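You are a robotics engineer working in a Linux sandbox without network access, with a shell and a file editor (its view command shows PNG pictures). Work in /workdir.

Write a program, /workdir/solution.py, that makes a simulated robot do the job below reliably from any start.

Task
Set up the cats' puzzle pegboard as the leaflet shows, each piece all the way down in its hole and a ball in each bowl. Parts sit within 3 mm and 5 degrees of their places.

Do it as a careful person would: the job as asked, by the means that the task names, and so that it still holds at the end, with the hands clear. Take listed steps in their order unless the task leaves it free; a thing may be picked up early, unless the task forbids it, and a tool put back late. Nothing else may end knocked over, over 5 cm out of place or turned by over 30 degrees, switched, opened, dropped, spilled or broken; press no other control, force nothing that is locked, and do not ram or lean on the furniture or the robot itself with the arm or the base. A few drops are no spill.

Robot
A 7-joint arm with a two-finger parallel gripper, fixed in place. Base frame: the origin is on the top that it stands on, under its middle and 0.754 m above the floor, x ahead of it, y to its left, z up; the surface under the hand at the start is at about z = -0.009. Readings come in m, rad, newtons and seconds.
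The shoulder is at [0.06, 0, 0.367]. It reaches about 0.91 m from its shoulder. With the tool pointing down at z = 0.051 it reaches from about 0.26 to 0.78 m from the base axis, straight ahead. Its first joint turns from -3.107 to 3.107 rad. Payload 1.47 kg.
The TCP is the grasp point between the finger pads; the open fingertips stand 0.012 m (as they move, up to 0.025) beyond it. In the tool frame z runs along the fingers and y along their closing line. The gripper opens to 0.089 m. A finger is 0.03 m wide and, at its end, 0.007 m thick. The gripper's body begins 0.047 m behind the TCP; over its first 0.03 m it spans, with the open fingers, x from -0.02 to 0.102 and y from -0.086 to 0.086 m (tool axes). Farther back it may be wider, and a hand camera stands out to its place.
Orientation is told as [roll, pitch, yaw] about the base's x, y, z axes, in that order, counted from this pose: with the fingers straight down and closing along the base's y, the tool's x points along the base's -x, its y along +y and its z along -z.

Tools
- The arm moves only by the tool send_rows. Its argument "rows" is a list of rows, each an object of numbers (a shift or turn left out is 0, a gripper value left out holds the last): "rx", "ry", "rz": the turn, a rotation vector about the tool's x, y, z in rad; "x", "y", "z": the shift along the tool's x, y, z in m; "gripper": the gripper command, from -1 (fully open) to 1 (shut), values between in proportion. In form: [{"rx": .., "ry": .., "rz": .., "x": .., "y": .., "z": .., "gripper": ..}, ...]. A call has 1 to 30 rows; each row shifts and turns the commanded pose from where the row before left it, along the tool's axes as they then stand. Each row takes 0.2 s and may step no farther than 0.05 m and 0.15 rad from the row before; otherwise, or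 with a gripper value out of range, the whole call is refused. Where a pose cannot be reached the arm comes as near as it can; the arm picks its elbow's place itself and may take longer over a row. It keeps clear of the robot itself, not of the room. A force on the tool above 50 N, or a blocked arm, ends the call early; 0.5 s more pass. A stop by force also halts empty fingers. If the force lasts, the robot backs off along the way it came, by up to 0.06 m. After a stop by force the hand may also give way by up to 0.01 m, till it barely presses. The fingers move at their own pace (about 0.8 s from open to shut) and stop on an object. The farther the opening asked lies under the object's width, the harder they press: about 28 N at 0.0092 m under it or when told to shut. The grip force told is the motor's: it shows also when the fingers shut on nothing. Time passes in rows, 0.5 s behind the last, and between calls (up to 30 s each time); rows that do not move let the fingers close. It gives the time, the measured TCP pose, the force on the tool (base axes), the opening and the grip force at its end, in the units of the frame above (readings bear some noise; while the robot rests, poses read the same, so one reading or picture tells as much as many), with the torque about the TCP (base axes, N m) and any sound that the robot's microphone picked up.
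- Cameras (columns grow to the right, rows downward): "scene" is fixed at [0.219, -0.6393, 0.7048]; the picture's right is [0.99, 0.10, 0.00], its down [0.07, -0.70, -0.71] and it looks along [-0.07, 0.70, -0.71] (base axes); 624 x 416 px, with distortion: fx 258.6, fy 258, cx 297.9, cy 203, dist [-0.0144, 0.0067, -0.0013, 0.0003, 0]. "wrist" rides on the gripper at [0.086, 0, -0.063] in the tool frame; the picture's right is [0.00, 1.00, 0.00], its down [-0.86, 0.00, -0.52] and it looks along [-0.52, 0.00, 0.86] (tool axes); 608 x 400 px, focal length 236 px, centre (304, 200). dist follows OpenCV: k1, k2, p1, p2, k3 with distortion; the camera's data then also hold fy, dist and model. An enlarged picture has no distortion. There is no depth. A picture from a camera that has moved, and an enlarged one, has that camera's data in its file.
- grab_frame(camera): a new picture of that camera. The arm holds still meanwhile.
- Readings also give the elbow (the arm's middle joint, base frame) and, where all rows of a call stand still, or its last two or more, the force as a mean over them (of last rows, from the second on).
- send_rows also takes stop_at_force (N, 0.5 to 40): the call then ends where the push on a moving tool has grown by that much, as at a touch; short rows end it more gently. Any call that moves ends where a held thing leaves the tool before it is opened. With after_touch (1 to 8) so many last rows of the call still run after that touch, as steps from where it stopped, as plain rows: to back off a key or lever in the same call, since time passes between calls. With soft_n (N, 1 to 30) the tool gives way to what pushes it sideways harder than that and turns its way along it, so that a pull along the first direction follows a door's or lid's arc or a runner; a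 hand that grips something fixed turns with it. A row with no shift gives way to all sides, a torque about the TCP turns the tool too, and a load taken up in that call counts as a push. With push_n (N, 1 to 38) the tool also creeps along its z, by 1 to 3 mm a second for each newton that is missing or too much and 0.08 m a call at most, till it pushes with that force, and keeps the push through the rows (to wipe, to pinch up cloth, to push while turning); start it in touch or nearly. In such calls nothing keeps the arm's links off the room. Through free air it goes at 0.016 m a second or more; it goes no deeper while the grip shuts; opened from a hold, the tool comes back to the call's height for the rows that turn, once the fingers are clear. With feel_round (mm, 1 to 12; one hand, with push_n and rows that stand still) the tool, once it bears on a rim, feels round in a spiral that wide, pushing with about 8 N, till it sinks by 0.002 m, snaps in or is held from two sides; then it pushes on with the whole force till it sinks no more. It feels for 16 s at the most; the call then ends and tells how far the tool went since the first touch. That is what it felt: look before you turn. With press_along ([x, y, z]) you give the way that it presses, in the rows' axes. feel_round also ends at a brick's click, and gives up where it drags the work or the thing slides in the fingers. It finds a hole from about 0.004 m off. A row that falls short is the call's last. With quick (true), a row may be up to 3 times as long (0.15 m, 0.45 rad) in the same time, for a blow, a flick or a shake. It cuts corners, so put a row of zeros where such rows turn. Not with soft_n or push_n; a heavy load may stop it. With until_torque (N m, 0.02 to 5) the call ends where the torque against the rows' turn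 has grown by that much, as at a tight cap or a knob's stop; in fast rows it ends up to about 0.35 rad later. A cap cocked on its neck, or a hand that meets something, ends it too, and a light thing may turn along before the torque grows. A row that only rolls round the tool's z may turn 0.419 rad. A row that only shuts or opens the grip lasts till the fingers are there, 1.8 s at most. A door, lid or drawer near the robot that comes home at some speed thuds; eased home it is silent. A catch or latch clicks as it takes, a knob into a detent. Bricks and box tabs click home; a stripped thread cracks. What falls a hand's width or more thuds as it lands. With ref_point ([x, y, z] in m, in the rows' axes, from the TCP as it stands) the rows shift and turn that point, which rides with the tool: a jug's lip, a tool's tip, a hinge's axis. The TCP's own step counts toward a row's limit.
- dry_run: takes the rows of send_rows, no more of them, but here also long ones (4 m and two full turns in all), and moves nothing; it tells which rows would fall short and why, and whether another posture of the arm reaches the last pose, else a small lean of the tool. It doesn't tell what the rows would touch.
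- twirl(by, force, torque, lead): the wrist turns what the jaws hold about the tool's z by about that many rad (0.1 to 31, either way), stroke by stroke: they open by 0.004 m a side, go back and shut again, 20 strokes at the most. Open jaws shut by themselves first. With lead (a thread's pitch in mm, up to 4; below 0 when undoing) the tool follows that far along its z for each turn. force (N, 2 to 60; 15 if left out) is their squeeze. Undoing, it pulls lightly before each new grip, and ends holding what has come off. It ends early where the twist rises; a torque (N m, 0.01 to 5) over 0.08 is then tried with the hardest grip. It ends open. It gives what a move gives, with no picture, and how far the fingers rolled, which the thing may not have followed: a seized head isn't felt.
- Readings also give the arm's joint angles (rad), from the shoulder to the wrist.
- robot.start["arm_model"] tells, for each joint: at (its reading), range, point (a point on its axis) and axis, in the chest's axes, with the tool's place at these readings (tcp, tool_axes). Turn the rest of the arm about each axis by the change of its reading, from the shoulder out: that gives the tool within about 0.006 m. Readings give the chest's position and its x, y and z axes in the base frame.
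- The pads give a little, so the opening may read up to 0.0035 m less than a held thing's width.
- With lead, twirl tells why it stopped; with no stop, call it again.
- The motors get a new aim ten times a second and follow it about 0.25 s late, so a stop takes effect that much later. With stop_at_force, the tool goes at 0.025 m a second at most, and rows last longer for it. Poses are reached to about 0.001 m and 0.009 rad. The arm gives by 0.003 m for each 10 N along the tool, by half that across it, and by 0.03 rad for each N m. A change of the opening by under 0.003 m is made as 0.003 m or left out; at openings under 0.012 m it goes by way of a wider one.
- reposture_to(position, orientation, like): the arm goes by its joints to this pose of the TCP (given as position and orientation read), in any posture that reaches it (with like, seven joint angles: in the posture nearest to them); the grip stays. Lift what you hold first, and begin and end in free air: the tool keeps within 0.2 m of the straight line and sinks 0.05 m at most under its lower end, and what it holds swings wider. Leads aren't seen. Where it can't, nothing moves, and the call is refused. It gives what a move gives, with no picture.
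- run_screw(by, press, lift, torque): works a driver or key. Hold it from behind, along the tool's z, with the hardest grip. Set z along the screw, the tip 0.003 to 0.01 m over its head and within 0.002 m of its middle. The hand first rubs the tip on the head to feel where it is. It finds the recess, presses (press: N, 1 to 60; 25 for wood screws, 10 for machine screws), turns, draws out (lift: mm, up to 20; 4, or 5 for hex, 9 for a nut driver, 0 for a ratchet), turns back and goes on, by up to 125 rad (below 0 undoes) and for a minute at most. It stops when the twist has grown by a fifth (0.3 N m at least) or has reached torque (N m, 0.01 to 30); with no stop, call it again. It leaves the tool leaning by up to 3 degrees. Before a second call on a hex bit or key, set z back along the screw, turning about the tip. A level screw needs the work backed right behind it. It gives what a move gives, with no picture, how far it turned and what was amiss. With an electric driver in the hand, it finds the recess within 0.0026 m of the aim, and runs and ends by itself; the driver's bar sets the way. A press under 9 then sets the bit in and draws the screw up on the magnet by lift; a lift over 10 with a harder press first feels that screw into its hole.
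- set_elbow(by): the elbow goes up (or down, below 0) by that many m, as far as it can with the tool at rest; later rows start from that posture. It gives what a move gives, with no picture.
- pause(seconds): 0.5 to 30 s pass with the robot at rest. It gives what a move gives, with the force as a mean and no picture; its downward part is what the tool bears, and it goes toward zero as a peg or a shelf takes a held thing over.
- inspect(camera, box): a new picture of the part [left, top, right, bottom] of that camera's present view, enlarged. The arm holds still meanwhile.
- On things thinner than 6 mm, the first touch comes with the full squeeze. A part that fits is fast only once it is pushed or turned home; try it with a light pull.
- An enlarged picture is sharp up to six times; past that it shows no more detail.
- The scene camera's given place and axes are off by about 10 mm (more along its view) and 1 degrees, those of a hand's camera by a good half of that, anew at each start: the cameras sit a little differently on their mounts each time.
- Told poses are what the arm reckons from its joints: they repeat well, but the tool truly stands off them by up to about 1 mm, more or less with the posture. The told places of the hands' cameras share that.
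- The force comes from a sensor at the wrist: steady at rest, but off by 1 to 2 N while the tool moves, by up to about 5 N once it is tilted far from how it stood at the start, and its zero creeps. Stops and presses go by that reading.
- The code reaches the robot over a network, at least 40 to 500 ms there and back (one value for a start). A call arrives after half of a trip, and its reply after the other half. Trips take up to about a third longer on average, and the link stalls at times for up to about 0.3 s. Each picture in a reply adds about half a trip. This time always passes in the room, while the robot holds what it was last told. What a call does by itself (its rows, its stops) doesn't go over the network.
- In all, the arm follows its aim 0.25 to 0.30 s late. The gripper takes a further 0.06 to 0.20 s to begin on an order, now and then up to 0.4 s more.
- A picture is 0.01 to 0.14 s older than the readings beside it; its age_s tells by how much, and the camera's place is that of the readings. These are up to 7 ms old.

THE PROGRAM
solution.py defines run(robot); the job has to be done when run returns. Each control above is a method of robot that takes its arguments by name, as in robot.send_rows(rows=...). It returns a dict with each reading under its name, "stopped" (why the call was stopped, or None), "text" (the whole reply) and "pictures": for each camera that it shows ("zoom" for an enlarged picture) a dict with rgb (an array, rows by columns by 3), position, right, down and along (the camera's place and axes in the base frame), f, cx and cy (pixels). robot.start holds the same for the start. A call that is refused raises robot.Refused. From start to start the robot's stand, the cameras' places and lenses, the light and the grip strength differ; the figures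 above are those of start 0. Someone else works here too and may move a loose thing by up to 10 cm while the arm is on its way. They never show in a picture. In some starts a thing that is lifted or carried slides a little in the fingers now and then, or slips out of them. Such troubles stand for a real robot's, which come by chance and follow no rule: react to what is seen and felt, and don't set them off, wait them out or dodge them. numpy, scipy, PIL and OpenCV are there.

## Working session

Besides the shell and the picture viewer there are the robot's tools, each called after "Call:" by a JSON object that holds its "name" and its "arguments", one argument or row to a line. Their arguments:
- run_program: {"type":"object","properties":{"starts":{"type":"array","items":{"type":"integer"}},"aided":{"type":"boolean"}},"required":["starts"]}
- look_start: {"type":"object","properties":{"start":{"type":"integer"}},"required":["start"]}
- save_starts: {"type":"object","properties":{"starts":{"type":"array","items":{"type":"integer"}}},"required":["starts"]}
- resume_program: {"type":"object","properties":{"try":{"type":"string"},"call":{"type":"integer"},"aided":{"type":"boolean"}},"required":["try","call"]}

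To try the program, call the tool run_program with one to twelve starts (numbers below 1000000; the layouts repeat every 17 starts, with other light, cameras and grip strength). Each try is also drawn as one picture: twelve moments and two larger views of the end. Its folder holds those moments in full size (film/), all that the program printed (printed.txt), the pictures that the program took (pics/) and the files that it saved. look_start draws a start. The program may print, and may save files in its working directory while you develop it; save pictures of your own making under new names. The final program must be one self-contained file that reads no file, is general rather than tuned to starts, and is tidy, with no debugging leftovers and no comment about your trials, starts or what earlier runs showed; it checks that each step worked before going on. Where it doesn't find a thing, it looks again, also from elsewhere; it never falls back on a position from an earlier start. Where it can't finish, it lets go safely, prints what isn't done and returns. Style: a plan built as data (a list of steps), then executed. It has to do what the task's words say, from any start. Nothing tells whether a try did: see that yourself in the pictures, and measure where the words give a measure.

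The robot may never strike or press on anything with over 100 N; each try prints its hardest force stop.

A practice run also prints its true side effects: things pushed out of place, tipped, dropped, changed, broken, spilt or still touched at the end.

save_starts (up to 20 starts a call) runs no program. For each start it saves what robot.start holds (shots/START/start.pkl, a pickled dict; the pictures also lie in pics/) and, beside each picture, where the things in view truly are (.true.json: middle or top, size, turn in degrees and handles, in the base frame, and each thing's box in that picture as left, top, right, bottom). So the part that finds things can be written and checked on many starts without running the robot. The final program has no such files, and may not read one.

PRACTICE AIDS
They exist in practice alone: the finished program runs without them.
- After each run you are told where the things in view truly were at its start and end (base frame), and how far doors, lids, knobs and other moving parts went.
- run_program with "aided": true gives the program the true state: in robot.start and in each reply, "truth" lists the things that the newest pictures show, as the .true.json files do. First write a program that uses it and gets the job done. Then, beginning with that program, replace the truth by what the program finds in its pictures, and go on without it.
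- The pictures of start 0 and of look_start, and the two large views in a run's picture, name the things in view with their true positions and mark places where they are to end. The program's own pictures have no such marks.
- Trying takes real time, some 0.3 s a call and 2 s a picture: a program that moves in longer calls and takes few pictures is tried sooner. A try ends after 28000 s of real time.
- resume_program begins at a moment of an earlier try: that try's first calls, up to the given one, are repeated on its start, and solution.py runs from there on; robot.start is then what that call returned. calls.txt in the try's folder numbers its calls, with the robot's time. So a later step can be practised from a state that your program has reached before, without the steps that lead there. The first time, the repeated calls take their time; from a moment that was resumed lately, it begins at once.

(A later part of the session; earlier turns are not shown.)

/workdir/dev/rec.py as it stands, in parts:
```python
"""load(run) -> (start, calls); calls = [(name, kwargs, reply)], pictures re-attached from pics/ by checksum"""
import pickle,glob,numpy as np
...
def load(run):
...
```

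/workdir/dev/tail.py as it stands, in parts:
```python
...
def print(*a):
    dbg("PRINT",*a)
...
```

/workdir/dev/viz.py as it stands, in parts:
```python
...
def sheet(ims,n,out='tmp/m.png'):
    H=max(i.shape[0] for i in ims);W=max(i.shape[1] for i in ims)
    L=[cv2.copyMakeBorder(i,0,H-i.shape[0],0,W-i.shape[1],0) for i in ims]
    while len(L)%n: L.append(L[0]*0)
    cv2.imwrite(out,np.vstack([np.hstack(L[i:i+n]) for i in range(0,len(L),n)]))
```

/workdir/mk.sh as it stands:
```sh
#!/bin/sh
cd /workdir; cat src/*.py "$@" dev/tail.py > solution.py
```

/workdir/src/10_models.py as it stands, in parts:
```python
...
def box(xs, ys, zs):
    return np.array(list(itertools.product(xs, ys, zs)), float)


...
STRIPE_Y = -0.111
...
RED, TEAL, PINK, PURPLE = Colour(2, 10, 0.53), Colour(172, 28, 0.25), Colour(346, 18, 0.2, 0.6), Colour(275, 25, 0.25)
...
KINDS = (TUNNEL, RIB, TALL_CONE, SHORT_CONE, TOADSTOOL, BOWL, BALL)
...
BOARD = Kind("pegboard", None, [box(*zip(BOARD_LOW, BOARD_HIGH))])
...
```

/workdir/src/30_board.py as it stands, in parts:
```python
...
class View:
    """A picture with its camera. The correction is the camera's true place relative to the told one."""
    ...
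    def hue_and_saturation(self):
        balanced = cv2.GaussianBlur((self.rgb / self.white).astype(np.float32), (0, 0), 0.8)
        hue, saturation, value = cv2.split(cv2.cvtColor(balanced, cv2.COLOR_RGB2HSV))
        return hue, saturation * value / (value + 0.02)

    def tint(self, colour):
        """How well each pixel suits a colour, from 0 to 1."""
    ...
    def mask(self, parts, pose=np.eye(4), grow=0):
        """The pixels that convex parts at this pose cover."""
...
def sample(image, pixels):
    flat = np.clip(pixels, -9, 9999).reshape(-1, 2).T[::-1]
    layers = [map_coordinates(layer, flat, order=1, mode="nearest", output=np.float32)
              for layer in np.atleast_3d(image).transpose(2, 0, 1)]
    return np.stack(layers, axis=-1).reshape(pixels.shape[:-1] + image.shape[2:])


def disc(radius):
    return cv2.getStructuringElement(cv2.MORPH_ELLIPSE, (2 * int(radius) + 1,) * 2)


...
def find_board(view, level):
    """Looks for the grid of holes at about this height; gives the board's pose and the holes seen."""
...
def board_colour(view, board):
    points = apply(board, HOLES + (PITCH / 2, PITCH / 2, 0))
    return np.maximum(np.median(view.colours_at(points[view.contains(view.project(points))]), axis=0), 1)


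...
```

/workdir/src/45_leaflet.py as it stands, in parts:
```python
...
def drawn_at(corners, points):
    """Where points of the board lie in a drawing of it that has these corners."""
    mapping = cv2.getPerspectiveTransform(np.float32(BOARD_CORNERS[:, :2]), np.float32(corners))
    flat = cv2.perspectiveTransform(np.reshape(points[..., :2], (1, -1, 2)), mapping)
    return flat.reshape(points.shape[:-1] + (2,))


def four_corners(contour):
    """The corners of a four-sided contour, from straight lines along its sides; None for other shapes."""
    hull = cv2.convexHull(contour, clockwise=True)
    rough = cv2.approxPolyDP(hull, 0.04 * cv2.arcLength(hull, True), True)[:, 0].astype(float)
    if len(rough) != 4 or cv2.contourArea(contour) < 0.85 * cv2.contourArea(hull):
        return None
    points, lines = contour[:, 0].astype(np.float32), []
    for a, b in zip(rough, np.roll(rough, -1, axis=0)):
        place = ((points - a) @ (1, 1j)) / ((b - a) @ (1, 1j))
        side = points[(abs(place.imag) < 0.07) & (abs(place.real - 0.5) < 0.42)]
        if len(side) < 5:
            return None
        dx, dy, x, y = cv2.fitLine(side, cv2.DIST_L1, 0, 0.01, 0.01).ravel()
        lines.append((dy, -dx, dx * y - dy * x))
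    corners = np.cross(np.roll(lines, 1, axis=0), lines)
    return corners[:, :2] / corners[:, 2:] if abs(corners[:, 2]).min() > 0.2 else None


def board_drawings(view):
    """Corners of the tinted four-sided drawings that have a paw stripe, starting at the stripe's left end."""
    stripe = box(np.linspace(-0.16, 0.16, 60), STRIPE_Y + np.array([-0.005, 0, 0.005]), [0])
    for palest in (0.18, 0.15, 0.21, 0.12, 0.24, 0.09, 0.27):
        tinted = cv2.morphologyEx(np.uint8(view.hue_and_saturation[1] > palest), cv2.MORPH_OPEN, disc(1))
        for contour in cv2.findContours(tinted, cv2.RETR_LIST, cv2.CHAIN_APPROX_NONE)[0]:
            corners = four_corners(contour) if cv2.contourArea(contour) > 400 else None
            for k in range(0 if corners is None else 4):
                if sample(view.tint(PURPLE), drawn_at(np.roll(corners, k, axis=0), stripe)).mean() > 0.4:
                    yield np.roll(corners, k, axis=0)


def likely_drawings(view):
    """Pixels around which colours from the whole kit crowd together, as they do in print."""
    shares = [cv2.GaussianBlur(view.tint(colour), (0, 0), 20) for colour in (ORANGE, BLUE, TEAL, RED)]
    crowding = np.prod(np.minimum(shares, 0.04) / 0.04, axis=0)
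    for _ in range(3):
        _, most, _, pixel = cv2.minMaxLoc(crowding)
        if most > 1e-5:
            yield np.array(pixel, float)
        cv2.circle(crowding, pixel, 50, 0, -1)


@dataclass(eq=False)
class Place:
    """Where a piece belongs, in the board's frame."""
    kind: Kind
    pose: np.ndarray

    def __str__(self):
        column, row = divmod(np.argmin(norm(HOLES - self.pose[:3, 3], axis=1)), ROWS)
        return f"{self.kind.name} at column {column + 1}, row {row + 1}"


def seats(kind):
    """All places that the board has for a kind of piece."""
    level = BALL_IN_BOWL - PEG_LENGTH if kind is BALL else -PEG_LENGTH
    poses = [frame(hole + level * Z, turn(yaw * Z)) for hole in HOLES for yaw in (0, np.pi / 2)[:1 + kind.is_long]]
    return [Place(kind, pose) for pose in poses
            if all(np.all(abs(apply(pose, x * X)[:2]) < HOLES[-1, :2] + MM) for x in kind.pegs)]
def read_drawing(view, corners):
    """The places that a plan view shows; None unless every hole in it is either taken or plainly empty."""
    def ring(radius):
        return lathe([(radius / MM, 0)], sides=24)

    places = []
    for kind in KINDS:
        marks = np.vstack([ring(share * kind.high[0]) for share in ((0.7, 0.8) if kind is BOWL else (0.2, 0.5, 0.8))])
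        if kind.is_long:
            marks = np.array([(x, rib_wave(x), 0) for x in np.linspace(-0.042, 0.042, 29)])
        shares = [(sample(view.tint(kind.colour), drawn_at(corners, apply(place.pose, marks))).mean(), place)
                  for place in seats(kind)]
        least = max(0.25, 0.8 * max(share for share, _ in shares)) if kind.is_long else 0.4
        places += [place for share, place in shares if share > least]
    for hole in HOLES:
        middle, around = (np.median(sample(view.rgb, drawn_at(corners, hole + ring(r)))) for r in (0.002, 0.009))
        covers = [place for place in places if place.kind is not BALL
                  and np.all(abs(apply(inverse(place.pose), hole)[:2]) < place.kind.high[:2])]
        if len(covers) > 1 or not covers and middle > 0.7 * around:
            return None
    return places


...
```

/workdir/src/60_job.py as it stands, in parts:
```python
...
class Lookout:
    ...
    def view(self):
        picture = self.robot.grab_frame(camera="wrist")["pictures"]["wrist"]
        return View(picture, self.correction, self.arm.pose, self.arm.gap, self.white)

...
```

```bash
cd /workdir; grep -v "calibrate\|found\|>>" runs/012_start6/log.txt | cut -c1-170; grep ">>" runs/012_start6/log.txt | cut -c1-250 | sed -n '1p;9p;10p;11p'; for s in 23 40; do tail -12 runs/012_start$s/log.txt | cut -c1-200; done
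```

```text
[12] leaflet [[-0.003, -0.877, 0.48], [0.121, 0.262, 0.03]] 16
[38] transfer short cone cost [0.33 0.07 0.  ] pick [-1.66  0.27  0.04  0.    0.    0.26] drop [-0.9   0.24  0.05  0.    0.    0.  ]
[42] measure short cone 0.93 [-0.9 -0.2] 0.0
[44] gripped 0.0221 0.022 27.8 [-0.1  -0.39 -0.43] [-0.5 -0.1 -0.5]
[50] sight board [-0.2  0.3 -0.3] | [ 0.5  0.  -0. ] [-0.  0. -0.] 0.72 | [-1.1 -0.2 -1.8] [ 0.  -0.6  0. ] 0.76 SLID
[54] PRINT short A (0, 0) [ 0.   0.  12.2] F -> [0.6 0.1 0.8] F[-0.5 -1.5  5.6] 3.6 up [ 0.3  0.2 13.8] F tilt 0
[58] PRINT short A (1.2, 0) [ 1.  -1.  12.8] F -> [ 1.3 -0.3  2.4] F[-0.4  0.1  0. ] 3.6 up [ 1.1 -0.2 15.6] F tilt 0
[62] PRINT short A (-1.2, 0) [-1.6 -0.  13. ] F -> [-1.4  0.1 13. ] F[-0.2 -0.7  3.5] 3.6 up [-1.6 -0.4 14.6] F tilt 1
[66] PRINT short A (0, 1.2) [ 0.3  0.8 12.4] F -> [ 0.2  0.5 11.8] F[-0.4 -1.3  3.2] 3.7 up [ 0.5  1.3 14.7] F tilt 1
[70] PRINT short A (0, -1.2) [-0.4 -1.6 12.8] F -> [ 0.4 -0.9 11.8] F[2.4 1.3 2.8] 3.6 up [-0.6 -1.4 14.3] F tilt 0
[74] PRINT short A (2, 0) [ 2.4  0.  12.4] F -> [ 1.7  0.  11.4] F[-2.5 -0.9  1.1] 3.6 up [ 2.7 -0.  15.7] F tilt 1
[78] PRINT short A (-2, 0) [-2.7  0.2 12.8] F -> [-2.6  0.1 12.8] F[-0.2  0.   3.5] 3.7 up [-2.7 -0.4 14.3] F tilt 1
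[80] sight board [-0.2  0.1 -0.3] | [-0.1  0.1 -0. ] [-0.  0.  0.] 0.87 | [-1.5  0.1 -1.7] [ 0.  -0.9 -0. ] 0.87 SLID
[84] PRINT short C (0, 0) [-0.1  0.  13. ] F -> [ 0.7  0.3 10.6] F[ 2.4  0.1 -0.4] 4.1 up [ 0.1  0.1 15.9] F tilt 0
[88] PRINT short C (1.2, 0) [ 1.3  0.8 13.3] F -> [ 1.2  0.6 10. ] F[-0.4 -0.3 -0.2] 4.0 up [ 1.2  0.3 15.8] F tilt 0
[92] PRINT short C (-1.2, 0) [-1.4  0.5 12.8] F -> [-0.5  0.7 12.2] F[1.4 0.3 5.8] 4.0 up [-1.3  0.3 15.2] F tilt 0
[96] PRINT short C (0, 1.2) [ 0.   1.3 12.9] F -> [ 0.3  1.1 12.2] F[-0.5 -2.   6. ] 4.1 up [-0.2  1.4 15.6] F tilt 0
[100] PRINT short C (0, -1.2) [-0.4 -0.8 12.9] F -> [ 0.6 -0.5 10. ] F[ 2.3  1.4 -0.5] 4.0 up [-0.  -0.8 15.6] F tilt 1
[104] PRINT short C (2, 0) [ 2.1  0.  13.2] F -> [ 1.2  0.1 11.6] F[-3.2 -1.1  4.1] 4.0 up [ 2.2  0.1 16.1] F tilt 1
[108] PRINT short C (-2, 0) [-2.   0.7 12.7] F -> [-1.9  0.9 12.7] F[-1.4 -1.2  9.4] 4.0 up [-1.9  0.5 15.6] F tilt 0
[110] sight board [-0.   0.  -0.5] | [ 0.4  0.1 -0. ] [-0.  0. -0.] 0.81 | [-0.8  0.1 -1.8] [ 0.  -1.6  0. ] 0.84 SLID
[114] PRINT short B (0, 0) [-0.1  0.2 13. ] F -> [ 0.7 -0.2  0.5] F[-0.7 -0.6  4.4] 3.2 up [ 0.7  0.1 16.3] F tilt 0
[118] PRINT short B (1.2, 0) [ 1.2 -0.7 12.4 -> [ 0.7 -0.2  0.5] F[-0.1  0.9  7.3] 18.4 up [ 1.   1.8 13.9] F tilt 0
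[122] PRINT short B (-1.2, 0) [-1.   0.1 12.6] F -> [1.1 0.3 0.4] F[-0.3 -1.1  5.8] 6.1 up [ 1.   0.4 15.8] F tilt 1
[126] PRINT short B (0, 1.2) [ 0.8  1.5 12.4] F -> [ 1.5 -0.1  0. ] F[-0.9 -1.3  5.1] 4.3 up [ 1.2  0.5 16.2] F tilt 0
[130] PRINT short B (0, -1.2) [ 0.9 -2.  12.9] F -> [ 1.3 -0.4  0. ] F[0.4 0.9 5.5] 5.7 up [ 1.1 -0.5 16.2] F tilt 0
[134] PRINT short B (2, 0) [ 2.7  0.1 12.4] F -> [ 1.  -0.5 -0.3] F[-1.2 -0.2  5.6] 4.7 up [ 1.2 -0.4 16.1] F tilt 0
[138] PRINT short B (-2, 0) [-1.8 -0.1 12.8] F -> [-1.1 -0.4 11.1] F[0.4 0.5 7.7] 17.2 up [ 0.2 -2.4 14. ] F tilt 4
[140] sight board [-0.2 -0.  -0.2] | [-1.3 -0.2 -0. ] [-0.  0. -0.] 0.85 | [-3.3 -0.2 -0.6] [-0.   2.9 -0. ] 0.85 SLID
[142] sight board [-0.2  0.1 -0.2] | [-1.1 -0.1 -0. ] [-0.  0. -0.] 0.82 | [-3.2 -0.2 -0.7] [-0.   2.8  0. ] 0.84 SLID
[145] poised [-0.1  0.3  0.1] [-0.5 -0.   0. ]
[146] pushed 4 left 9.8 short 0.0 [ 0.3 -0.8] [0.1 0.3 0.1]
[148] sight board [-0.1  0.1 -0.3] | [1.6 0.1 2.1] [-0.  0. -0.] 0.80 | [0.9 0.2 2.1] [-0.   2.4  0. ] 0.80 
[154] poised [0.2 0.4 0. ] [-0.2 -0.3  0.1]
[155] pushed 4 left 0.2 short 1.0 [ 0.1 -0.4] [0.4 0.4 0.1]
[159] transfer paw bowl cost [0. 0. 0.] pick [0.36 0.36 0.05 0.   0.   0.  ] drop [-0.44  0.31  0.05  0.    0.    0.  ]
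[163] measure paw bowl 0.8 [1. 1.] 0.0
[165] gripped 0.0533 0.054 28.3 [0.43 0.35 0.48] [0.1 0.3 0.6]
[171] sight board [ 0.1  0.5 -0.6] | [ 0.9  0.3 -0. ] [-0. -0. -0.] 0.76 | [-2.4  0.2 -1.9] [ 0.   1.4 -0. ] 0.78 SLID
[175] PRINT paw b A (0, 0) [ 0.4  0.5 13.2] F -> [ 0.9 -0.1 11.7] F[ 1.6 -0.5  2.9] 3.6 up [-0.2  0.1 14.7] F tilt 0
[179] PRINT paw b A (1.2, 0) [ 2.2  0.3 12. ] F -> [ 1.9 -0.1 11.7] F[-0.9 -0.7  3.6] 3.7 up [ 1.6 -0.2 14.9] F tilt 0
[183] PRINT paw b A (-1.2, 0) [-1.3  0.  13.4] F -> [-0.5  0.2 13.3] F[-0.5 -0.1  3.8] 3.6 up [-0.4  0.4 14.9] F tilt 0
[187] PRINT paw b A (0, 1.2) [-0.4  1.3 13.1] F -> [-0.2  1.2 13.1] F[-0.7  0.3  3.6] 3.6 up [-0.1  1.1 14.9] F tilt 0
[191] PRINT paw b A (0, -1.2) [-0.  -1.  12.7] F -> [ 0.8 -0.9 11.9] F[1.8 1.7 5.4] 3.7 up [ 0.5 -1.1 13.8] F tilt 1
[195] PRINT paw b A (2, 0) [ 1.7  0.2 12.9] F -> [ 1.7 -0.4  3.4] F[-0.7  0.1  0.1] 3.6 up [ 1.4 -0.2 16.2] F tilt 0
[199] PRINT paw b A (-2, 0) [-1.1 -0.1 13.2] F -> [-1.1 -0.3 13.2] F[-0.4  0.7  3.9] 3.6 up [-0.9 -0.5 14.7] F tilt 0
[201] sight board [-0.2  0.2 -0.5] | [ 0.2 -0.  -0. ] [ 0. -0.  0.] 0.75 | [-2.7  0.1 -1.7] [0.  1.2 0. ] 0.75 SLID
[205] PRINT paw b C (0, 0) [ 0.4  0.6 12.7 -> [ 1.  -0.1 11.8] F[ 1.1 -0.6  5.6] 4.0 up [-0.1 -0.2 15.8 tilt 0
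[209] PRINT paw b C (1.2, 0) [ 1.5 -0.2 13.1] F -> [ 1.5 -0.3 10.2] F[ 0.  -1.1 -0. ] 4.0 up [ 1.3 -0.3 15.7] F tilt 0
[213] PRINT paw b C (-1.2, 0) [-0.8 -0.1 13.4] F -> [-0.7  0.1 13.2] F[-1.9 -1.2  9.4] 4.0 up [-1.6 -0.  16.1] F tilt 0
[217] PRINT paw b C (0, 1.2) [ 0.   1.2 1 -> [ 0.7  0.4 12. ] F[ 0.1 -2.2  6.6] 4.0 up [-0.7  1.8 16.1] F tilt 0
[221] PRINT paw b C (0, -1.2) [ 0.2 -1.  12.7] F -> [ 0.9 -0.9 11.8] F[ 1.8 -0.3  5. ] 4.0 up [-0.1 -1.  15.2] F tilt 0
[225] PRINT paw b C (2, 0) [ 2.1  0.1 13.3] F -> [ 1.6 -0.2 10.7] F[-1.7 -2.   0.5] 4.0 up [ 1.7  0.2 16.3] F tilt 0
[229] PRINT paw b C (-2, 0) [-1.5 -0.  13.2] F -> [-1.5  0.2 13.2] F[-1.6 -0.9  8.8] 4.0 up [-2.   0.3 16. ] F tilt 0
[231] sight board [-0.2  0.1 -0.5] | [ 0.8 -0.4 -0. ] [ 0. -0.  0.] 0.73 | [-2.2 -0.5 -1.8] [0.  0.9 0. ] 0.75 SLID
[235] PRINT paw b B (0, 0) [ 0.4  0.2 13.2] F -> [ 1.2 -0.3  1.2] F[-0.  -0.5  4.6] 3.7 up [ 1.2 -0.5 16. ] F tilt 0
[239] PRINT paw b B (1.2, 0) [ 1.3 -0.6 12.5] F -> [ 1.3 -1.   1. ] F[0.3 0.8 7.4] 18.1 up [ 0.3 -1.  11.8] F tilt 1
[243] PRINT paw b B (-1.2, 0) [-2.2  0.3 13. ] F -> [-0.1 -0.2 10.4] F[ 1.  -0.6  7.6] 17.2 up [-3.  1. 14.] F tilt 2
[247] PRINT paw b B (0, 1.2) [-0.4  0.9 12.7] F -> [ 0.4 -0.5  1.4] F[-0.8 -2.8  6.6] 7.1 up [ 0.  -0.2 16.1] F tilt 1
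[251] PRINT paw b B (0, -1.2) [ 0.3 -1.5 12.4] F -> [ 0.7 -1.2  1.2] F[1.1 2.4 7.3] 19.0 up [ 0.2  1.2 13.3] F tilt 1
[255] PRINT paw b B (2, 0) [ 2.6 -0.8 12.7] F -> [ 0.9 -0.9  0.9] F[-1.8 -0.1  6.3] 5.2 up [ 0.8 -0.6 16.1] F tilt 0
[259] PRINT paw b B (-2, 0) [-2.3 -1.2 12.8] F -> [ 0.  -0.8  1.3] F[ 0.8 -0.6  6.9] 9.0 up [-0.1 -1.1 16.1 tilt 2
[261] sight board [-0.3  0.7 -0.5] | [ 0.8  0.6 -0. ] [-0. -0. -0.] 0.73 | [-1.5  0.5 -1.5] [ 0.  -0.8 -0. ] 0.77 SLID
[263] sight board [-0.4  0.7 -0.5] | [ 1.   0.8 -0. ] [-0. -0. -0.] 0.73 | [-1.4  0.6 -1.5] [ 0.  -0.8  0. ] 0.75 SLID
[264] poised [-0.3 -0.   0.4] [-0.1 -0.1  0.1]
[265] pushed 4 left 9.9 short 0.0 [-0.2  0.3] [-0.2  0.3  0.6]
[267] sight board [-0.5  0.6 -0.5] | [ 3.6 -0.1  2. ] [0. 0. 0.] 0.61 | [ 3.6 -0.7  2. ] [ 0.  -4.5 -0. ] 0.75 SLID
[272] poised [ 0.4 -0.  -0.1] [0.1 0.  0.5]
[273] pushed 4 left 12.7 short 0.0 [ 0.7 -0.2] [-0.3  0.   0.9]
[275] sight board [-0.7  0.6 -0.6] | [-1.2  0.1 -0.9] [ 0.   0.1 -0. ] 0.72 | [-2.1  0.1 -0.9] [ 0.   2.6 -0. ] 0.73 
[278] poised [-0.1 -0.2 -0.4] [ 0.1  0.1 -0.4]
[279] pushed 4 left 11.9 short 0.0 [0.2 0.1] [0.7 0.2 0.3]
[281] poised [-0.2  0.2  0.6] [ 0.1  0.1 -0. ]
[282] pushed 4 left 10.6 short 0.0 [ 1.1 -0.6] [0.1 0.  0.4]
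[283] its peg did not find the hole
[287] transfer toadstool peg cost [0. 0. 0.] pick [0.28 0.28 0.05 0.   0.   0.  ] drop [-0.38  0.23  0.06  0.    0.   -0.79]
[291] measure toadstool peg 1.0 [0.4 0.2] 0.0
[293] gripped 0.0396 0.04 27.2 [-0.14  0.39  0.5 ] [-0.1 -0.2 -0.8]
[299] sight board [-0.5  0.6 -0.2] | [-0.7  0.1 -0. ] [ 0. -0.  0.] 0.94 | [-1.6  0.2 -0.8] [ 0.   0.1 -0. ] 0.98 
[303] PRINT toads A (0, 0) [-0.   0.2 12.1] F -> [ 0.9 -0.1  6.5] F[ 0.8 -2.5  1.9] 3.6 up [ 0.3 -0.1 15.5] F tilt 1
[307] PRINT toads A (1.2, 0) [ 1.5 -0.1 12.3] F -> [ 1.4 -0.   3.5] F[-1.1  0.   0.8] 3.6 up [ 1.3  0.2 15.7] F tilt 0
[311] PRINT toads A (-1.2, 0) [-0.9 -0.8 13. ] F -> [-0.2 -0.1 12.1] F[-0.2 -1.1  5.7] 3.6 up [-0.9  0.  15.4] F tilt 0
[315] PRINT toads A (0, 1.2) [ 0.   0.7 13.2] F -> [ 0.5 -0.  11.1] F[ 0.9 -2.5  1.2] 3.6 up [ 0.   0.6 15. ] F tilt 1
[319] PRINT toads A (0, -1.2) [ 0.7 -0.5 13.3] F -> [ 1.1 -0.6  7.6] F[1.5 2.1 1.2] 3.6 up [ 0.2 -0.8 15.2] F tilt 0
[323] PRINT toads A (2, 0) [ 2.7 -0.2 12.9] F -> [ 1.6  0.1 11.2] F[-1.2 -1.9  4.8] 3.7 up [ 2.   0.4 15.8] F tilt 0
[327] PRINT toads A (-2, 0) [-1.7  0.  12.6] F -> [-1.4  0.3 12.6] F[-0.5 -0.4  1. ] 3.7 up [-1.7  0.4 15.6] F tilt 0
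[329] sight board [-0.6  0.8 -0.3] | [-0.6 -0.3 -0. ] [ 0. -0.  0.] 0.95 | [-2.1 -0.3 -0.9] [0.  0.6 0. ] 0.98 
[333] PRINT toads C (0, 0) [ 1.  -0.8 13.3] F -> [ 0.8 -0.2  9.9] F[0.  0.5 0.3] 4.0 up [-0.  -0.4 15.7] F tilt 0
[337] PRINT toads C (1.2, 0) [ 1.3 -0.7 12.7] F -> [ 1.7 -0.4 10.2] F[-1.9  0.3  0.2] 4.0 up [ 1.5 -0.7 15.1] F tilt 0
[341] PRINT toads C (-1.2, 0) [-1.1 -1.  13. ] F -> [-0.2  0.5 11.3] F[ 0.7 -0.1  7.9] 4.1 up [-1.1 -0.4 15.2] F tilt 1
[345] PRINT toads C (0, 1.2) [-0.2  0.7 12.4] F -> [ 1.   0.7 10.9] F[ 0.4 -1.5  4.1] 4.0 up [ 0.5  0.8 15.3] F tilt 1
[349] PRINT toads C (0, -1.2) [ 0.5 -2.2 13. ] F -> [ 0.9 -1.  11.1] F[-0.2  2.   3.5] 4.0 up [ 0.4 -1.6 15.2] F tilt 1
[353] PRINT toads C (2, 0) [ 2.6 -0.2 12.7] F -> [ 1.6 -0.  10.9] F[-1.7  1.5  4. ] 4.0 up [ 2.3 -0.8 15.7] F tilt 1
[357] PRINT toads C (-2, 0) [-1.2 -0.5 12.2] F -> [-0.6 -0.  11.8] F[-0.3 -1.1  7.6] 4.0 up [-1.9 -1.1 14.7] F tilt 1
[359] sight board [-0.5  0.6 -0.3] | [-0.5 -0.1 -0. ] [ 0. -0. -0.] 0.97 | [-1.6 -0.1 -0.7] [ 0.   0.5 -0. ] 0.99 
[363] PRINT toads B (0, 0) [ 0.9 -0.4 12.4] F -> [1.2 0.1 0.2] F[0.4 0.4 7.5] 18.4 up [ 1.1 -1.  14.4] F tilt 0
[367] PRINT toads B (1.2, 0) [ 1.8  0.  13. ] F -> [ 1.9 -0.2  0.2] F[-1.  -0.5  4.8] 3.8 up [ 2.  -0.5 15.7] F tilt 1
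[371] PRINT toads B (-1.2, 0) [-1.3 -0.1 13.2] F -> [ 0.9  0.3 -0.3] F[-0.4 -1.1  7. ] 8.5 up [ 0.7  0.5 16. ] F tilt 1
[375] PRINT toads B (0, 1.2) [ 0.1  1.1 12.6] F -> [ 1.4  0.1 -0.5] F[-0.6 -0.7  4.8] 3.8 up [ 1.5  0.1 16. ] F tilt 1
[379] PRINT toads B (0, -1.2) [-0.4 -1.3 12.5] F -> [ 0.7  0.6 -0.7] F[-0.1 -0.7  5.8] 5.4 up [ 0.9  0.  15.8] F tilt 0
[383] PRINT toads B (2, 0) [ 2.1  0.3 12.8] F -> [ 1.3  0.5 -0.8] F[-1.2 -0.3  7.5] 18.6 up [ 0.7  0.9 14. ] F tilt 1
[387] PRINT toads B (-2, 0) [-1.3  0.5 12.5] F -> [ 0.8  0.4 -1.2] F[-0.   0.1  6.7] 8.7 up [ 1.   0.3 16. ] F tilt 1
[389] sight board [-0.1  0.9 -0.4] | [-2.2  0.1  0. ] [-0. -0.  0.] 0.99 | [-2.2  0.1  0.4] [-0.   0.4 -0. ] 0.97 
[391] sight board [-0.1  0.8 -0.4] | [-2.2  0.3  0. ] [-0.  0.  0.] 0.98 | [-1.6  0.3  0.6] [-0.  0. -0.] 0.98 
[392] poised [ 0.1  0.  -0.1] [-0.1 -0.3 -0. ]
[393] pushed 4 left 10.1 short 0.0 [0.4 0.4] [-0.3  0.5  1.5]
[395] sight board [-0.1  0.6 -0.3] | [ 2.  -0.4  1.9] [ 0. -0.  0.] 0.96 | [ 3.3 -0.4  1.9] [ 0.  -1.5  0. ] 0.96 
[397] poised [-0.   0.2  0.3] [ 0.1  0.1 -0. ]
[398] pushed 4 left 0.5 short 0.0 [-0.  -0.2] [0.4 0.3 0.6]
[400] real 1605 cpu 15
[112] >> 154.1 ['the tool went since the first touch: [-0.0001, -0.0008, -0.0106]', 'stopped in row 3: it sank and bears again, or is held from two sides; the commanded pose is now the measured o']
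[237] >> 376.7 ['the tool went since the first touch: [-0.0002, -0.0001, -0.0001]']
[241] >> 396.4 ['the tool went since the first touch: [0.0013, -0.0011, -0.0027]']
[245] >> 406.1 ['the tool went since the first touch: [-0.0004, -0.0002, -0.0104]', 'stopped in row 3: it sank and bears again, or is held from two sides; the commanded pose is now the measured o']
         ~~~~^^^^^^^^
  File "solution.py", line 1640, in run
    job=Job(robot); job.prepare()
                    ~~~~~~~~~~~^^
  File "solution.py", line 1570, in prepare
    self.places = self.lookout.read_leaflet()
                  ~~~~~~~~~~~~~~~~~~~~~~~~~^^
  File "solution.py", line 1309, in read_leaflet
    raise Setback("the leaflet could not be read")
<run_path>.Setback: the leaflet could not be read

[84] real 82 cpu 6
         ~~~~^^^^^^^^
  File "solution.py", line 1640, in run
    job=Job(robot); job.prepare()
                    ~~~~~~~~~~~^^
  File "solution.py", line 1570, in prepare
    self.places = self.lookout.read_leaflet()
                  ~~~~~~~~~~~~~~~~~~~~~~~~~^^
  File "solution.py", line 1309, in read_leaflet
    raise Setback("the leaflet could not be read")
<run_path>.Setback: the leaflet could not be read

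[89] real 80 cpu 7
```

```bash
cd /workdir && cat > tmp/c5.py <<'E'
import sys; sys.path[:0]=['.','dev']
import rec,viz,cv2
ims=[]
for s in (23,40):
    start,calls=rec.load(f'runs/012_start{s}')
    P=[(i+1,n,list(r['pictures'].values())[0]['rgb']) for i,(n,k,r) in enumerate(calls) if isinstance(r,dict) and r.get('pictures')]
    print([(i,n[0]) for i,n,_ in P])
    for i,n,im in P[:6]:
        im=cv2.resize(im[...,::-1],(456,300),interpolation=cv2.INTER_AREA); cv2.putText(im,str(i),(3,14),0,.5,(0,0,255),1); ims.append(im)
viz.sheet(ims,3)
E
python tmp/c5.py
```

```text
[(5, 'g'), (8, 'g'), (11, 'g'), (12, 'i'), (13, 'i'), (14, 'i'), (15, 'i'), (18, 'g'), (19, 'i'), (20, 'i'), (23, 'g'), (27, 'g'), (28, 'i'), (29, 'i'), (32, 'g'), (36, 'g'), (37, 'i'), (40, 'g'), (41, 'i'), (44, 'g'), (45, 'i'), (48, 'g'), (51, 'g'), (52, 'i'), (53, 'i'), (54, 'i'), (57, 'g'), (62, 'g'), (63, 'i'), (64, 'i'), (67, 'g'), (68, 'i'), (71, 'g'), (74, 'g'), (77, 'g'), (78, 'i'), (79, 'i'), (80, 'i'), (84, 'g')]
[(5, 'g'), (8, 'g'), (9, 'i'), (12, 'g'), (13, 'i'), (14, 'i'), (15, 'i'), (16, 'i'), (19, 'g'), (20, 'i'), (23, 'g'), (27, 'g'), (28, 'i'), (29, 'i'), (32, 'g'), (36, 'g'), (37, 'i'), (38, 'i'), (41, 'g'), (44, 'g'), (45, 'i'), (46, 'i'), (47, 'i'), (48, 'i'), (49, 'i'), (52, 'g'), (53, 'i'), (56, 'g'), (57, 'i'), (58, 'i'), (59, 'i'), (62, 'g'), (65, 'g'), (66, 'i'), (67, 'i'), (68, 'i'), (71, 'g'), (72, 'i'), (73, 'i'), (76, 'g'), (77, 'i'), (80, 'g'), (83, 'g'), (84, 'i'), (85, 'i'), (89, 'g')]
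```

View /workdir/tmp/m.png

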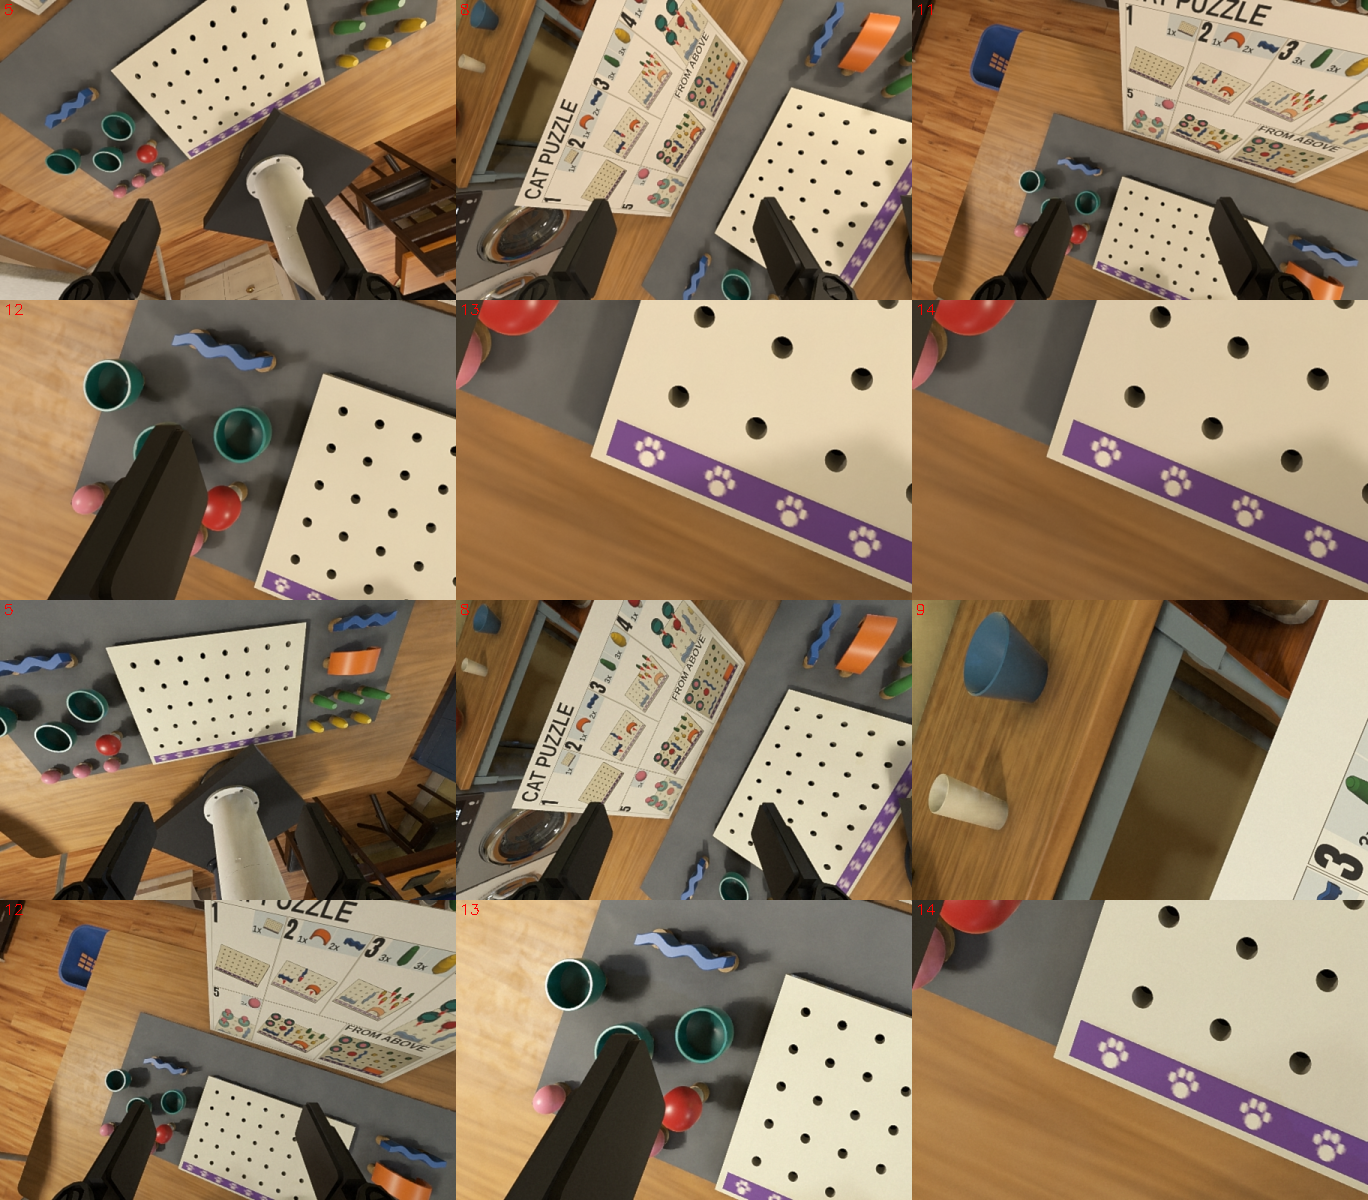

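```bash
cd /workdir && python - <<'E'
import re
p='src/45_leaflet.py'; s=open(p).read()
a=s.index('def board_drawings'); b=s.index('@dataclass(eq=False)\nclass Place')
s=s[:a]+'''def board_drawings(view):
    """Corners of the tinted four-sided drawings that have a paw stripe, starting at the stripe's left end."""
    stripe = box(np.linspace(-0.16, 0.16, 60), STRIPE_Y + np.array([-0.005, 0, 0.005]), [0])
    for palest in (0.18, 0.15, 0.21, 0.12, 0.24, 0.09, 0.27, 0.31):
        tinted = cv2.morphologyEx(np.uint8(view.hue_and_saturation[1] > palest), cv2.MORPH_OPEN, disc(1))
        for contour in cv2.findContours(tinted, cv2.RETR_LIST, cv2.CHAIN_APPROX_NONE)[0]:
            corners = four_corners(contour) if cv2.contourArea(contour) > 400 else None
            for k in range(0 if corners is None else 4):
                if sample(view.tint(PURPLE), drawn_at(np.roll(corners, k, axis=0), stripe)).mean() > 0.3:
                    yield np.roll(corners, k, axis=0)


def largest_drawings(view):
    """The corners of the different drawings of the board in a picture, the largest first."""
    different = []
    for corners in sorted(board_drawings(view), key=lambda corners: -cv2.contourArea(np.float32(corners))):
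        if all(abs(corners - other).mean() > 10 for other in different):
            different.append(corners)
    return different


def printed_spots(view, board):
    """Pixels around which there is much coloured print on white paper."""
    saturation = view.hue_and_saturation[1]
    paper = (saturation < 0.24) & (view.rgb[..., 1] > 0.4 * view.white[1]) & ~view.mask(BOARD.parts, board, grow=8)
    ink = np.zeros(view.shape, np.float32)
    for contour in cv2.findContours(np.uint8(paper), cv2.RETR_EXTERNAL, cv2.CHAIN_APPROX_SIMPLE)[0]:
        if cv2.contourArea(contour) > 3000:
            cv2.fillConvexPoly(ink, cv2.convexHull(contour), 1)
    ink *= (saturation > 0.24) & (abs(cv2.Laplacian(view.rgb[..., 1], cv2.CV_32F)) > 0.08 * view.white[1])
    ink = cv2.GaussianBlur(ink * ~view.mask(BOARD.parts, board, grow=8), (0, 0), 20)
    for _ in range(2):
        _, most, _, pixel = cv2.minMaxLoc(ink)
        if most > 0.02:
            yield np.array(pixel, float)
        cv2.circle(ink, pixel, 70, 0, -1)


'''+s[b:]
s=s.replace('''            return None
    return places
''','''            return None
    return places if {place.kind for place in places} == set(KINDS) else None
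''').replace('''None unless every hole in it is either taken or plainly empty."""''','''None unless it has every kind, and each hole taken or plainly empty."""''')
open(p,'w').write(s)
E
./mk.sh; cat > tmp/c6.py <<'E'
import sys; sys.path[:0]=['.','dev']
import rec,viz,cv2,solution as S,numpy as np,glob
ims=[]
for run in sys.argv[1:]:
    start,calls=rec.load(run); board=None; c=0
    for i,(n,k,r) in enumerate(calls):
        if n!='grab_frame' or k['camera']!='wrist': continue
        v=S.View(r['pictures']['wrist'])
        if board is None:
            board,_=S.find_board(v,S.ROUGH_LEVEL); white=S.board_colour(v,board)/S.CREAM; continue
        v.white=white; im=v.rgb[...,::-1].copy()
        for j,p in enumerate(S.printed_spots(v,board)): cv2.circle(im,p.astype(int),12-4*j,(0,0,255),3)
        ims.append(cv2.resize(im,None,fx=.5,fy=.5,interpolation=cv2.INTER_AREA)); c+=1
        if c==4: break
viz.sheet(ims,4)
E
python tmp/c6.py runs/012_start23 runs/012_start40 runs/012_start6
```

```text
(no output)
```

View /workdir/tmp/m.png

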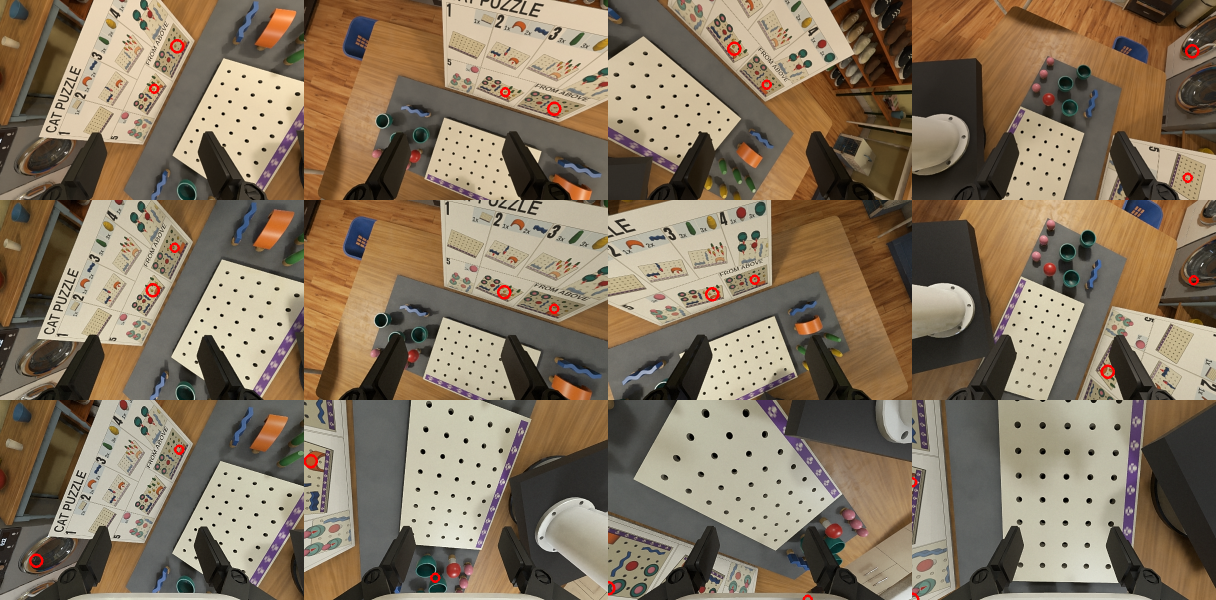

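```bash
cd /workdir && grep "sight\|transfer\|measure\|gripped" runs/011_start6/log.txt | cut -c1-170; python - <<'E'
import re
first=False
for l in open('runs/010_start6/log.txt'):
    if 'transfer' in l: print(l[:30].strip()); first=True; n=0
    if first and ('sight' in l or 'pushed' in l):
        print('   ',l.strip()[:150]); n+=1
        if n==2: first=False
E
```

```text
[4] transfer short cone cost [0.33 0.07 0.  ] pick [-1.81  0.38  0.04  0.    0.    0.26] drop [-0.9   0.24  0.05  0.    0.    0.  ]
[8] measure short cone 0.96 [-0.  -0.7] 0.0
[10] gripped 0.0216 0.022 28.3 [0.17 0.18 0.09] [ 0.  -0.3 -0.4]
[16] sight board [-0.1 -0.2  0.2] | [-0.2 -0.3 -0. ] [ 0.  0. -0.] 0.84 | [-0.9 -0.3 -1.3] [ 0.  -1.5 -0. ] 0.85 
[51] sight board [ 0.  -0.3  0.2] | [-0.8  0.  -0. ] [-0.  0.  0.] 0.88 | [-1.9  0.  -1.1] [ 0.  -0.2  0. ] 0.90 
[60] sight board [ 0.2 -0.4  0.1] | [-2.1  0.1  0. ] [-0. -0. -0.] 0.39 | [-2.9  0.1  6.2] [ 0.  -3.6  0. ] 0.96 SLID
[62] sight board [ 0.3 -0.5  0.2] | [ 0.2  0.  -0. ] [ 0.  0. -0.] 0.97 | [0.1 0.  0.1] [0.  0.4 0. ] 0.98 
[70] sight board [ 0.  -0.5  0.1] | [ 2.9 -0.1  2.3] [-0.  0. -0.] 0.97 | [ 1.6 -0.1  2.3] [0.  3.6 0. ] 0.97 SLID
[80] transfer toadstool peg cost [0. 0. 0.] pick [0.28 0.28 0.05 0.   0.   0.  ] drop [-0.38  0.23  0.06  0.    0.    0.79]
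[84] measure toadstool peg 1.0 [0. 0.] 0.0
[86] gripped 0.0396 0.04 27.2 [-0.31  0.2   0.46] [0.  0.1 0.2]
[92] sight board [ 0.2 -0.1 -0.2] | [ 0.4 -0.  -0. ] [-0. -0. -0.] 0.83 | [-0.1  0.  -1.2] [-0.  -0.6 -0. ] 0.85 
[127] sight board [ 0.4 -0.1 -0.1] | [ 0.3 -0.1  0. ] [0. 0. 0.] 0.79 | [-4.  -0.1  0.5] [0.  5.4 0. ] 0.81 SLID
[136] sight board [ 0.4 -0.3 -0. ] | [-0.2 -0.2 -0. ] [ 0. -0. -0.] 0.21 | [-2.5 -0.3  9.3] [ 0.   3.6 -0. ] 0.83 SLID
[138] sight board [ 0.1 -0.4 -0.1] | [-0.2  0.1  0. ] [-0.  0.  0.] 0.81 | [-0.8  0.1 -0.1] [-0.   0.6  0. ] 0.81 
[144] transfer paw bowl cost [0. 0. 0.] pick [0.11 0.33 0.05 0.   0.   0.  ] drop [-0.19  0.33  0.05  0.    0.    0.  ]
[148] measure paw bowl 0.98 [0.6 0.1] 0.0
[151] gripped 0.0535 0.054 27.8 [-0.19  0.2   0.17] [0.  0.2 0.3]
[157] sight board [ 0.3 -0.7  0.1] | [ 0.3 -0.1 -0. ] [ 0. -0.  0.] 0.87 | [-1.8 -0.1 -1.2] [0.  1.9 0. ] 0.87 SLID
[192] sight board [ 0.2 -0.8  0.5] | [ 0.2 -0.  -0.1] [ 0.  -0.1  0. ] 0.82 | [-0.5  0.1 -0.8] [ 0.  -0.5  0. ] 0.84 
[201] sight board [-0.1 -0.9  0.2] | [-0.1 -0.2  0. ] [0. 0. 0.] 0.18 | [ 0.4 -0.1 10. ] [ 0.  -1.9  0. ] 0.90 SLID
[203] sight board [ 0.1 -0.9  0.2] | [ 0.1 -0.  -0. ] [ 0. -0. -0.] 0.86 | [0.3 0.  0.1] [ 0.  -0.4  0. ] 0.86 
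[208] sight board [-0.1 -0.8 -0.1] | [ 1.9 -0.4  1.9] [-0. -0.  0.] 0.87 | [ 3.8 -0.3  1.9] [ 0.  -3.2 -0. ] 0.84 SLID
[217] sight board [ 0.1 -0.8  0.2] | [ 2.  -0.5  1.4] [-0.  -0.1  0. ] 0.80 | [ 2.2 -0.2  1.4] [ 0. -3.  0.] 0.89 SLID
[64] transfer wavy rib cost [0
    [74] sight board [-0.1  0.4 -0.1] | [-1.4 -0.3 -0. ] [-0.  -0.  -0.3] 0.76 | [-3.5 -0.7 -3.9] [-0.   1.1 -0.4] 0.80 SLID
    [76] pushed 4 left 9.4 short 0.0 [-0.2  0. ] [-0.3  0.4 -0.3]
[110] transfer wavy rib cost [
    [121] sight board [-0.2 -0.4 -0.3] | [ 0.3 -0.1 -0. ] [-0.   0.  -0.1] 0.68 | [-2.8 -0.6 -2.5] [-0.   2.5 -0.1] 0.77 SLID
    [124] pushed 4 left 10.4 short 0.0 [-0.3 -0.2] [ 0.5  0.3 -0.2]
[211] transfer tall cone cost
    [221] sight board [-0.6  0.5 -0.3] | [ 0.  -0.4 -0. ] [-0.  0. -0.] 0.88 | [-1.2 -0.4 -1.9] [-0.  -2.1  0. ] 0.88 SLID
    [226] pushed 4 left 10.0 short 0.0 [0.4 0.3] [ 0.6  0.1 -0.1]
[237] transfer tall cone cost
    [247] sight board [-0.3  0.1 -0.1] | [ 0.1 -0.4 -0. ] [ 0.  0. -0.] 0.87 | [-1.1 -0.5 -1.9] [ 0.  -1.9 -0. ] 0.88 SLID
    [252] pushed 4 left -0.7 short 0.0 [-0.8 -0.1] [0.  0.5 0.5]
[257] transfer tall cone cost
    [267] sight board [ 0.   0.6 -0.3] | [ 0.1  0.3 -0. ] [0. 0. 0.] 0.88 | [-1.4  0.1 -2. ] [ 0.  -2.1 -0. ] 0.86 SLID
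    [273] pushed 4 left 9.8 short 0.0 [0.1 0.2] [-0.2  0.5  0.5]
[283] transfer short cone cost
    [294] sight board [-0.2  0.5  0.1] | [-0.5 -0.3 -0. ] [ 0.  0. -0.] 0.72 | [-1.8 -0.2 -1.7] [ 0.  -0.7 -0. ] 0.71 SLID
    [297] pushed 4 left 9.5 short 0.0 [-0.2  0.1] [-0.1  0.5  0.9]
[393] transfer short cone cost
    [403] sight board [ 0.1  0.2 -0.4] | [ 0.2  0.2 -0. ] [-0.  0. -0.] 0.82 | [-1.   0.  -1.2] [ 0.  -0.2 -0. ] 0.79
    [409] pushed 4 left 1.0 short 0.0 [-0.1 -0.6] [0.  0.7 0.7]
[414] transfer short cone cost
    [425] sight board [ 0.3 -0.1 -0.1] | [-1.6 -0.2  0. ] [-0. -0. -0.] 0.72 | [-0.9 -0.2  0.3] [ 0.  -1.3  0. ] 0.74
    [428] pushed 4 left 9.3 short 0.0 [0.  0.8] [-0.2  0.2 -0.1]
[511] transfer short cone cost
    [521] sight board [-0.3  1.  -0. ] | [-1.4 -0.4  0. ] [-0. -0. -0.] 0.58 | [ 3.  -0.5  5.1] [ 0.  -9.2 -0. ] 0.82 SLID
    [527] pushed 4 left 14.4 short 5.6 [ 1.5 -0.6] [-0.4  0.6  4.2]
[543] transfer toadstool peg c
    [554] sight board [ 0.1  0.6 -0.2] | [-0.3 -0.2 -0. ] [ 0. -0.  0.] 0.73 | [-0.3 -0.2 -1.3] [ 0.  -1.2 -0. ] 0.75
    [558] pushed 4 left 0.6 short 0.0 [ 0.5 -0. ] [0.1 0.5 0.5]
[563] transfer paw bowl cost [
    [573] sight board [-0.5  0.9 -0.1] | [-0.6  0.2 -0. ] [-0. -0. -0.] 0.87 | [-2.9  0.2 -1.2] [-0.   2.2 -0. ] 0.85 SLID
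    [579] pushed 4 left 10.6 short 0.0 [-0.   0.8] [0.1 0.2 0.6]
[600] transfer paw bowl cost [
    [610] sight board [-0.1  0.8 -0.1] | [ 0.5  0.1 -0. ] [ 0. -0. -0.] 0.77 | [-1.9 -0.2 -1.5] [0. 2. 0.] 0.77 SLID
    [616] pushed 4 left 10.1 short 0.0 [-0.2 -0.1] [-0.1  0.2  0.3]
[639] transfer paw bowl cost [
    [649] sight board [-0.3  1.  -0.3] | [-0.3 -0.4 -0. ] [ 0. -0. -0.] 0.80 | [-3.5 -0.1 -1.8] [ 0.   2.1 -0. ] 0.80 SLID
    [651] pushed 4 left 10.7 short 0.0 [ 0.1 -0.8] [0.2 0.6 0.1]
[661] transfer rattle ball cos
[675] transfer rattle ball cos
[689] transfer rattle ball cos
```

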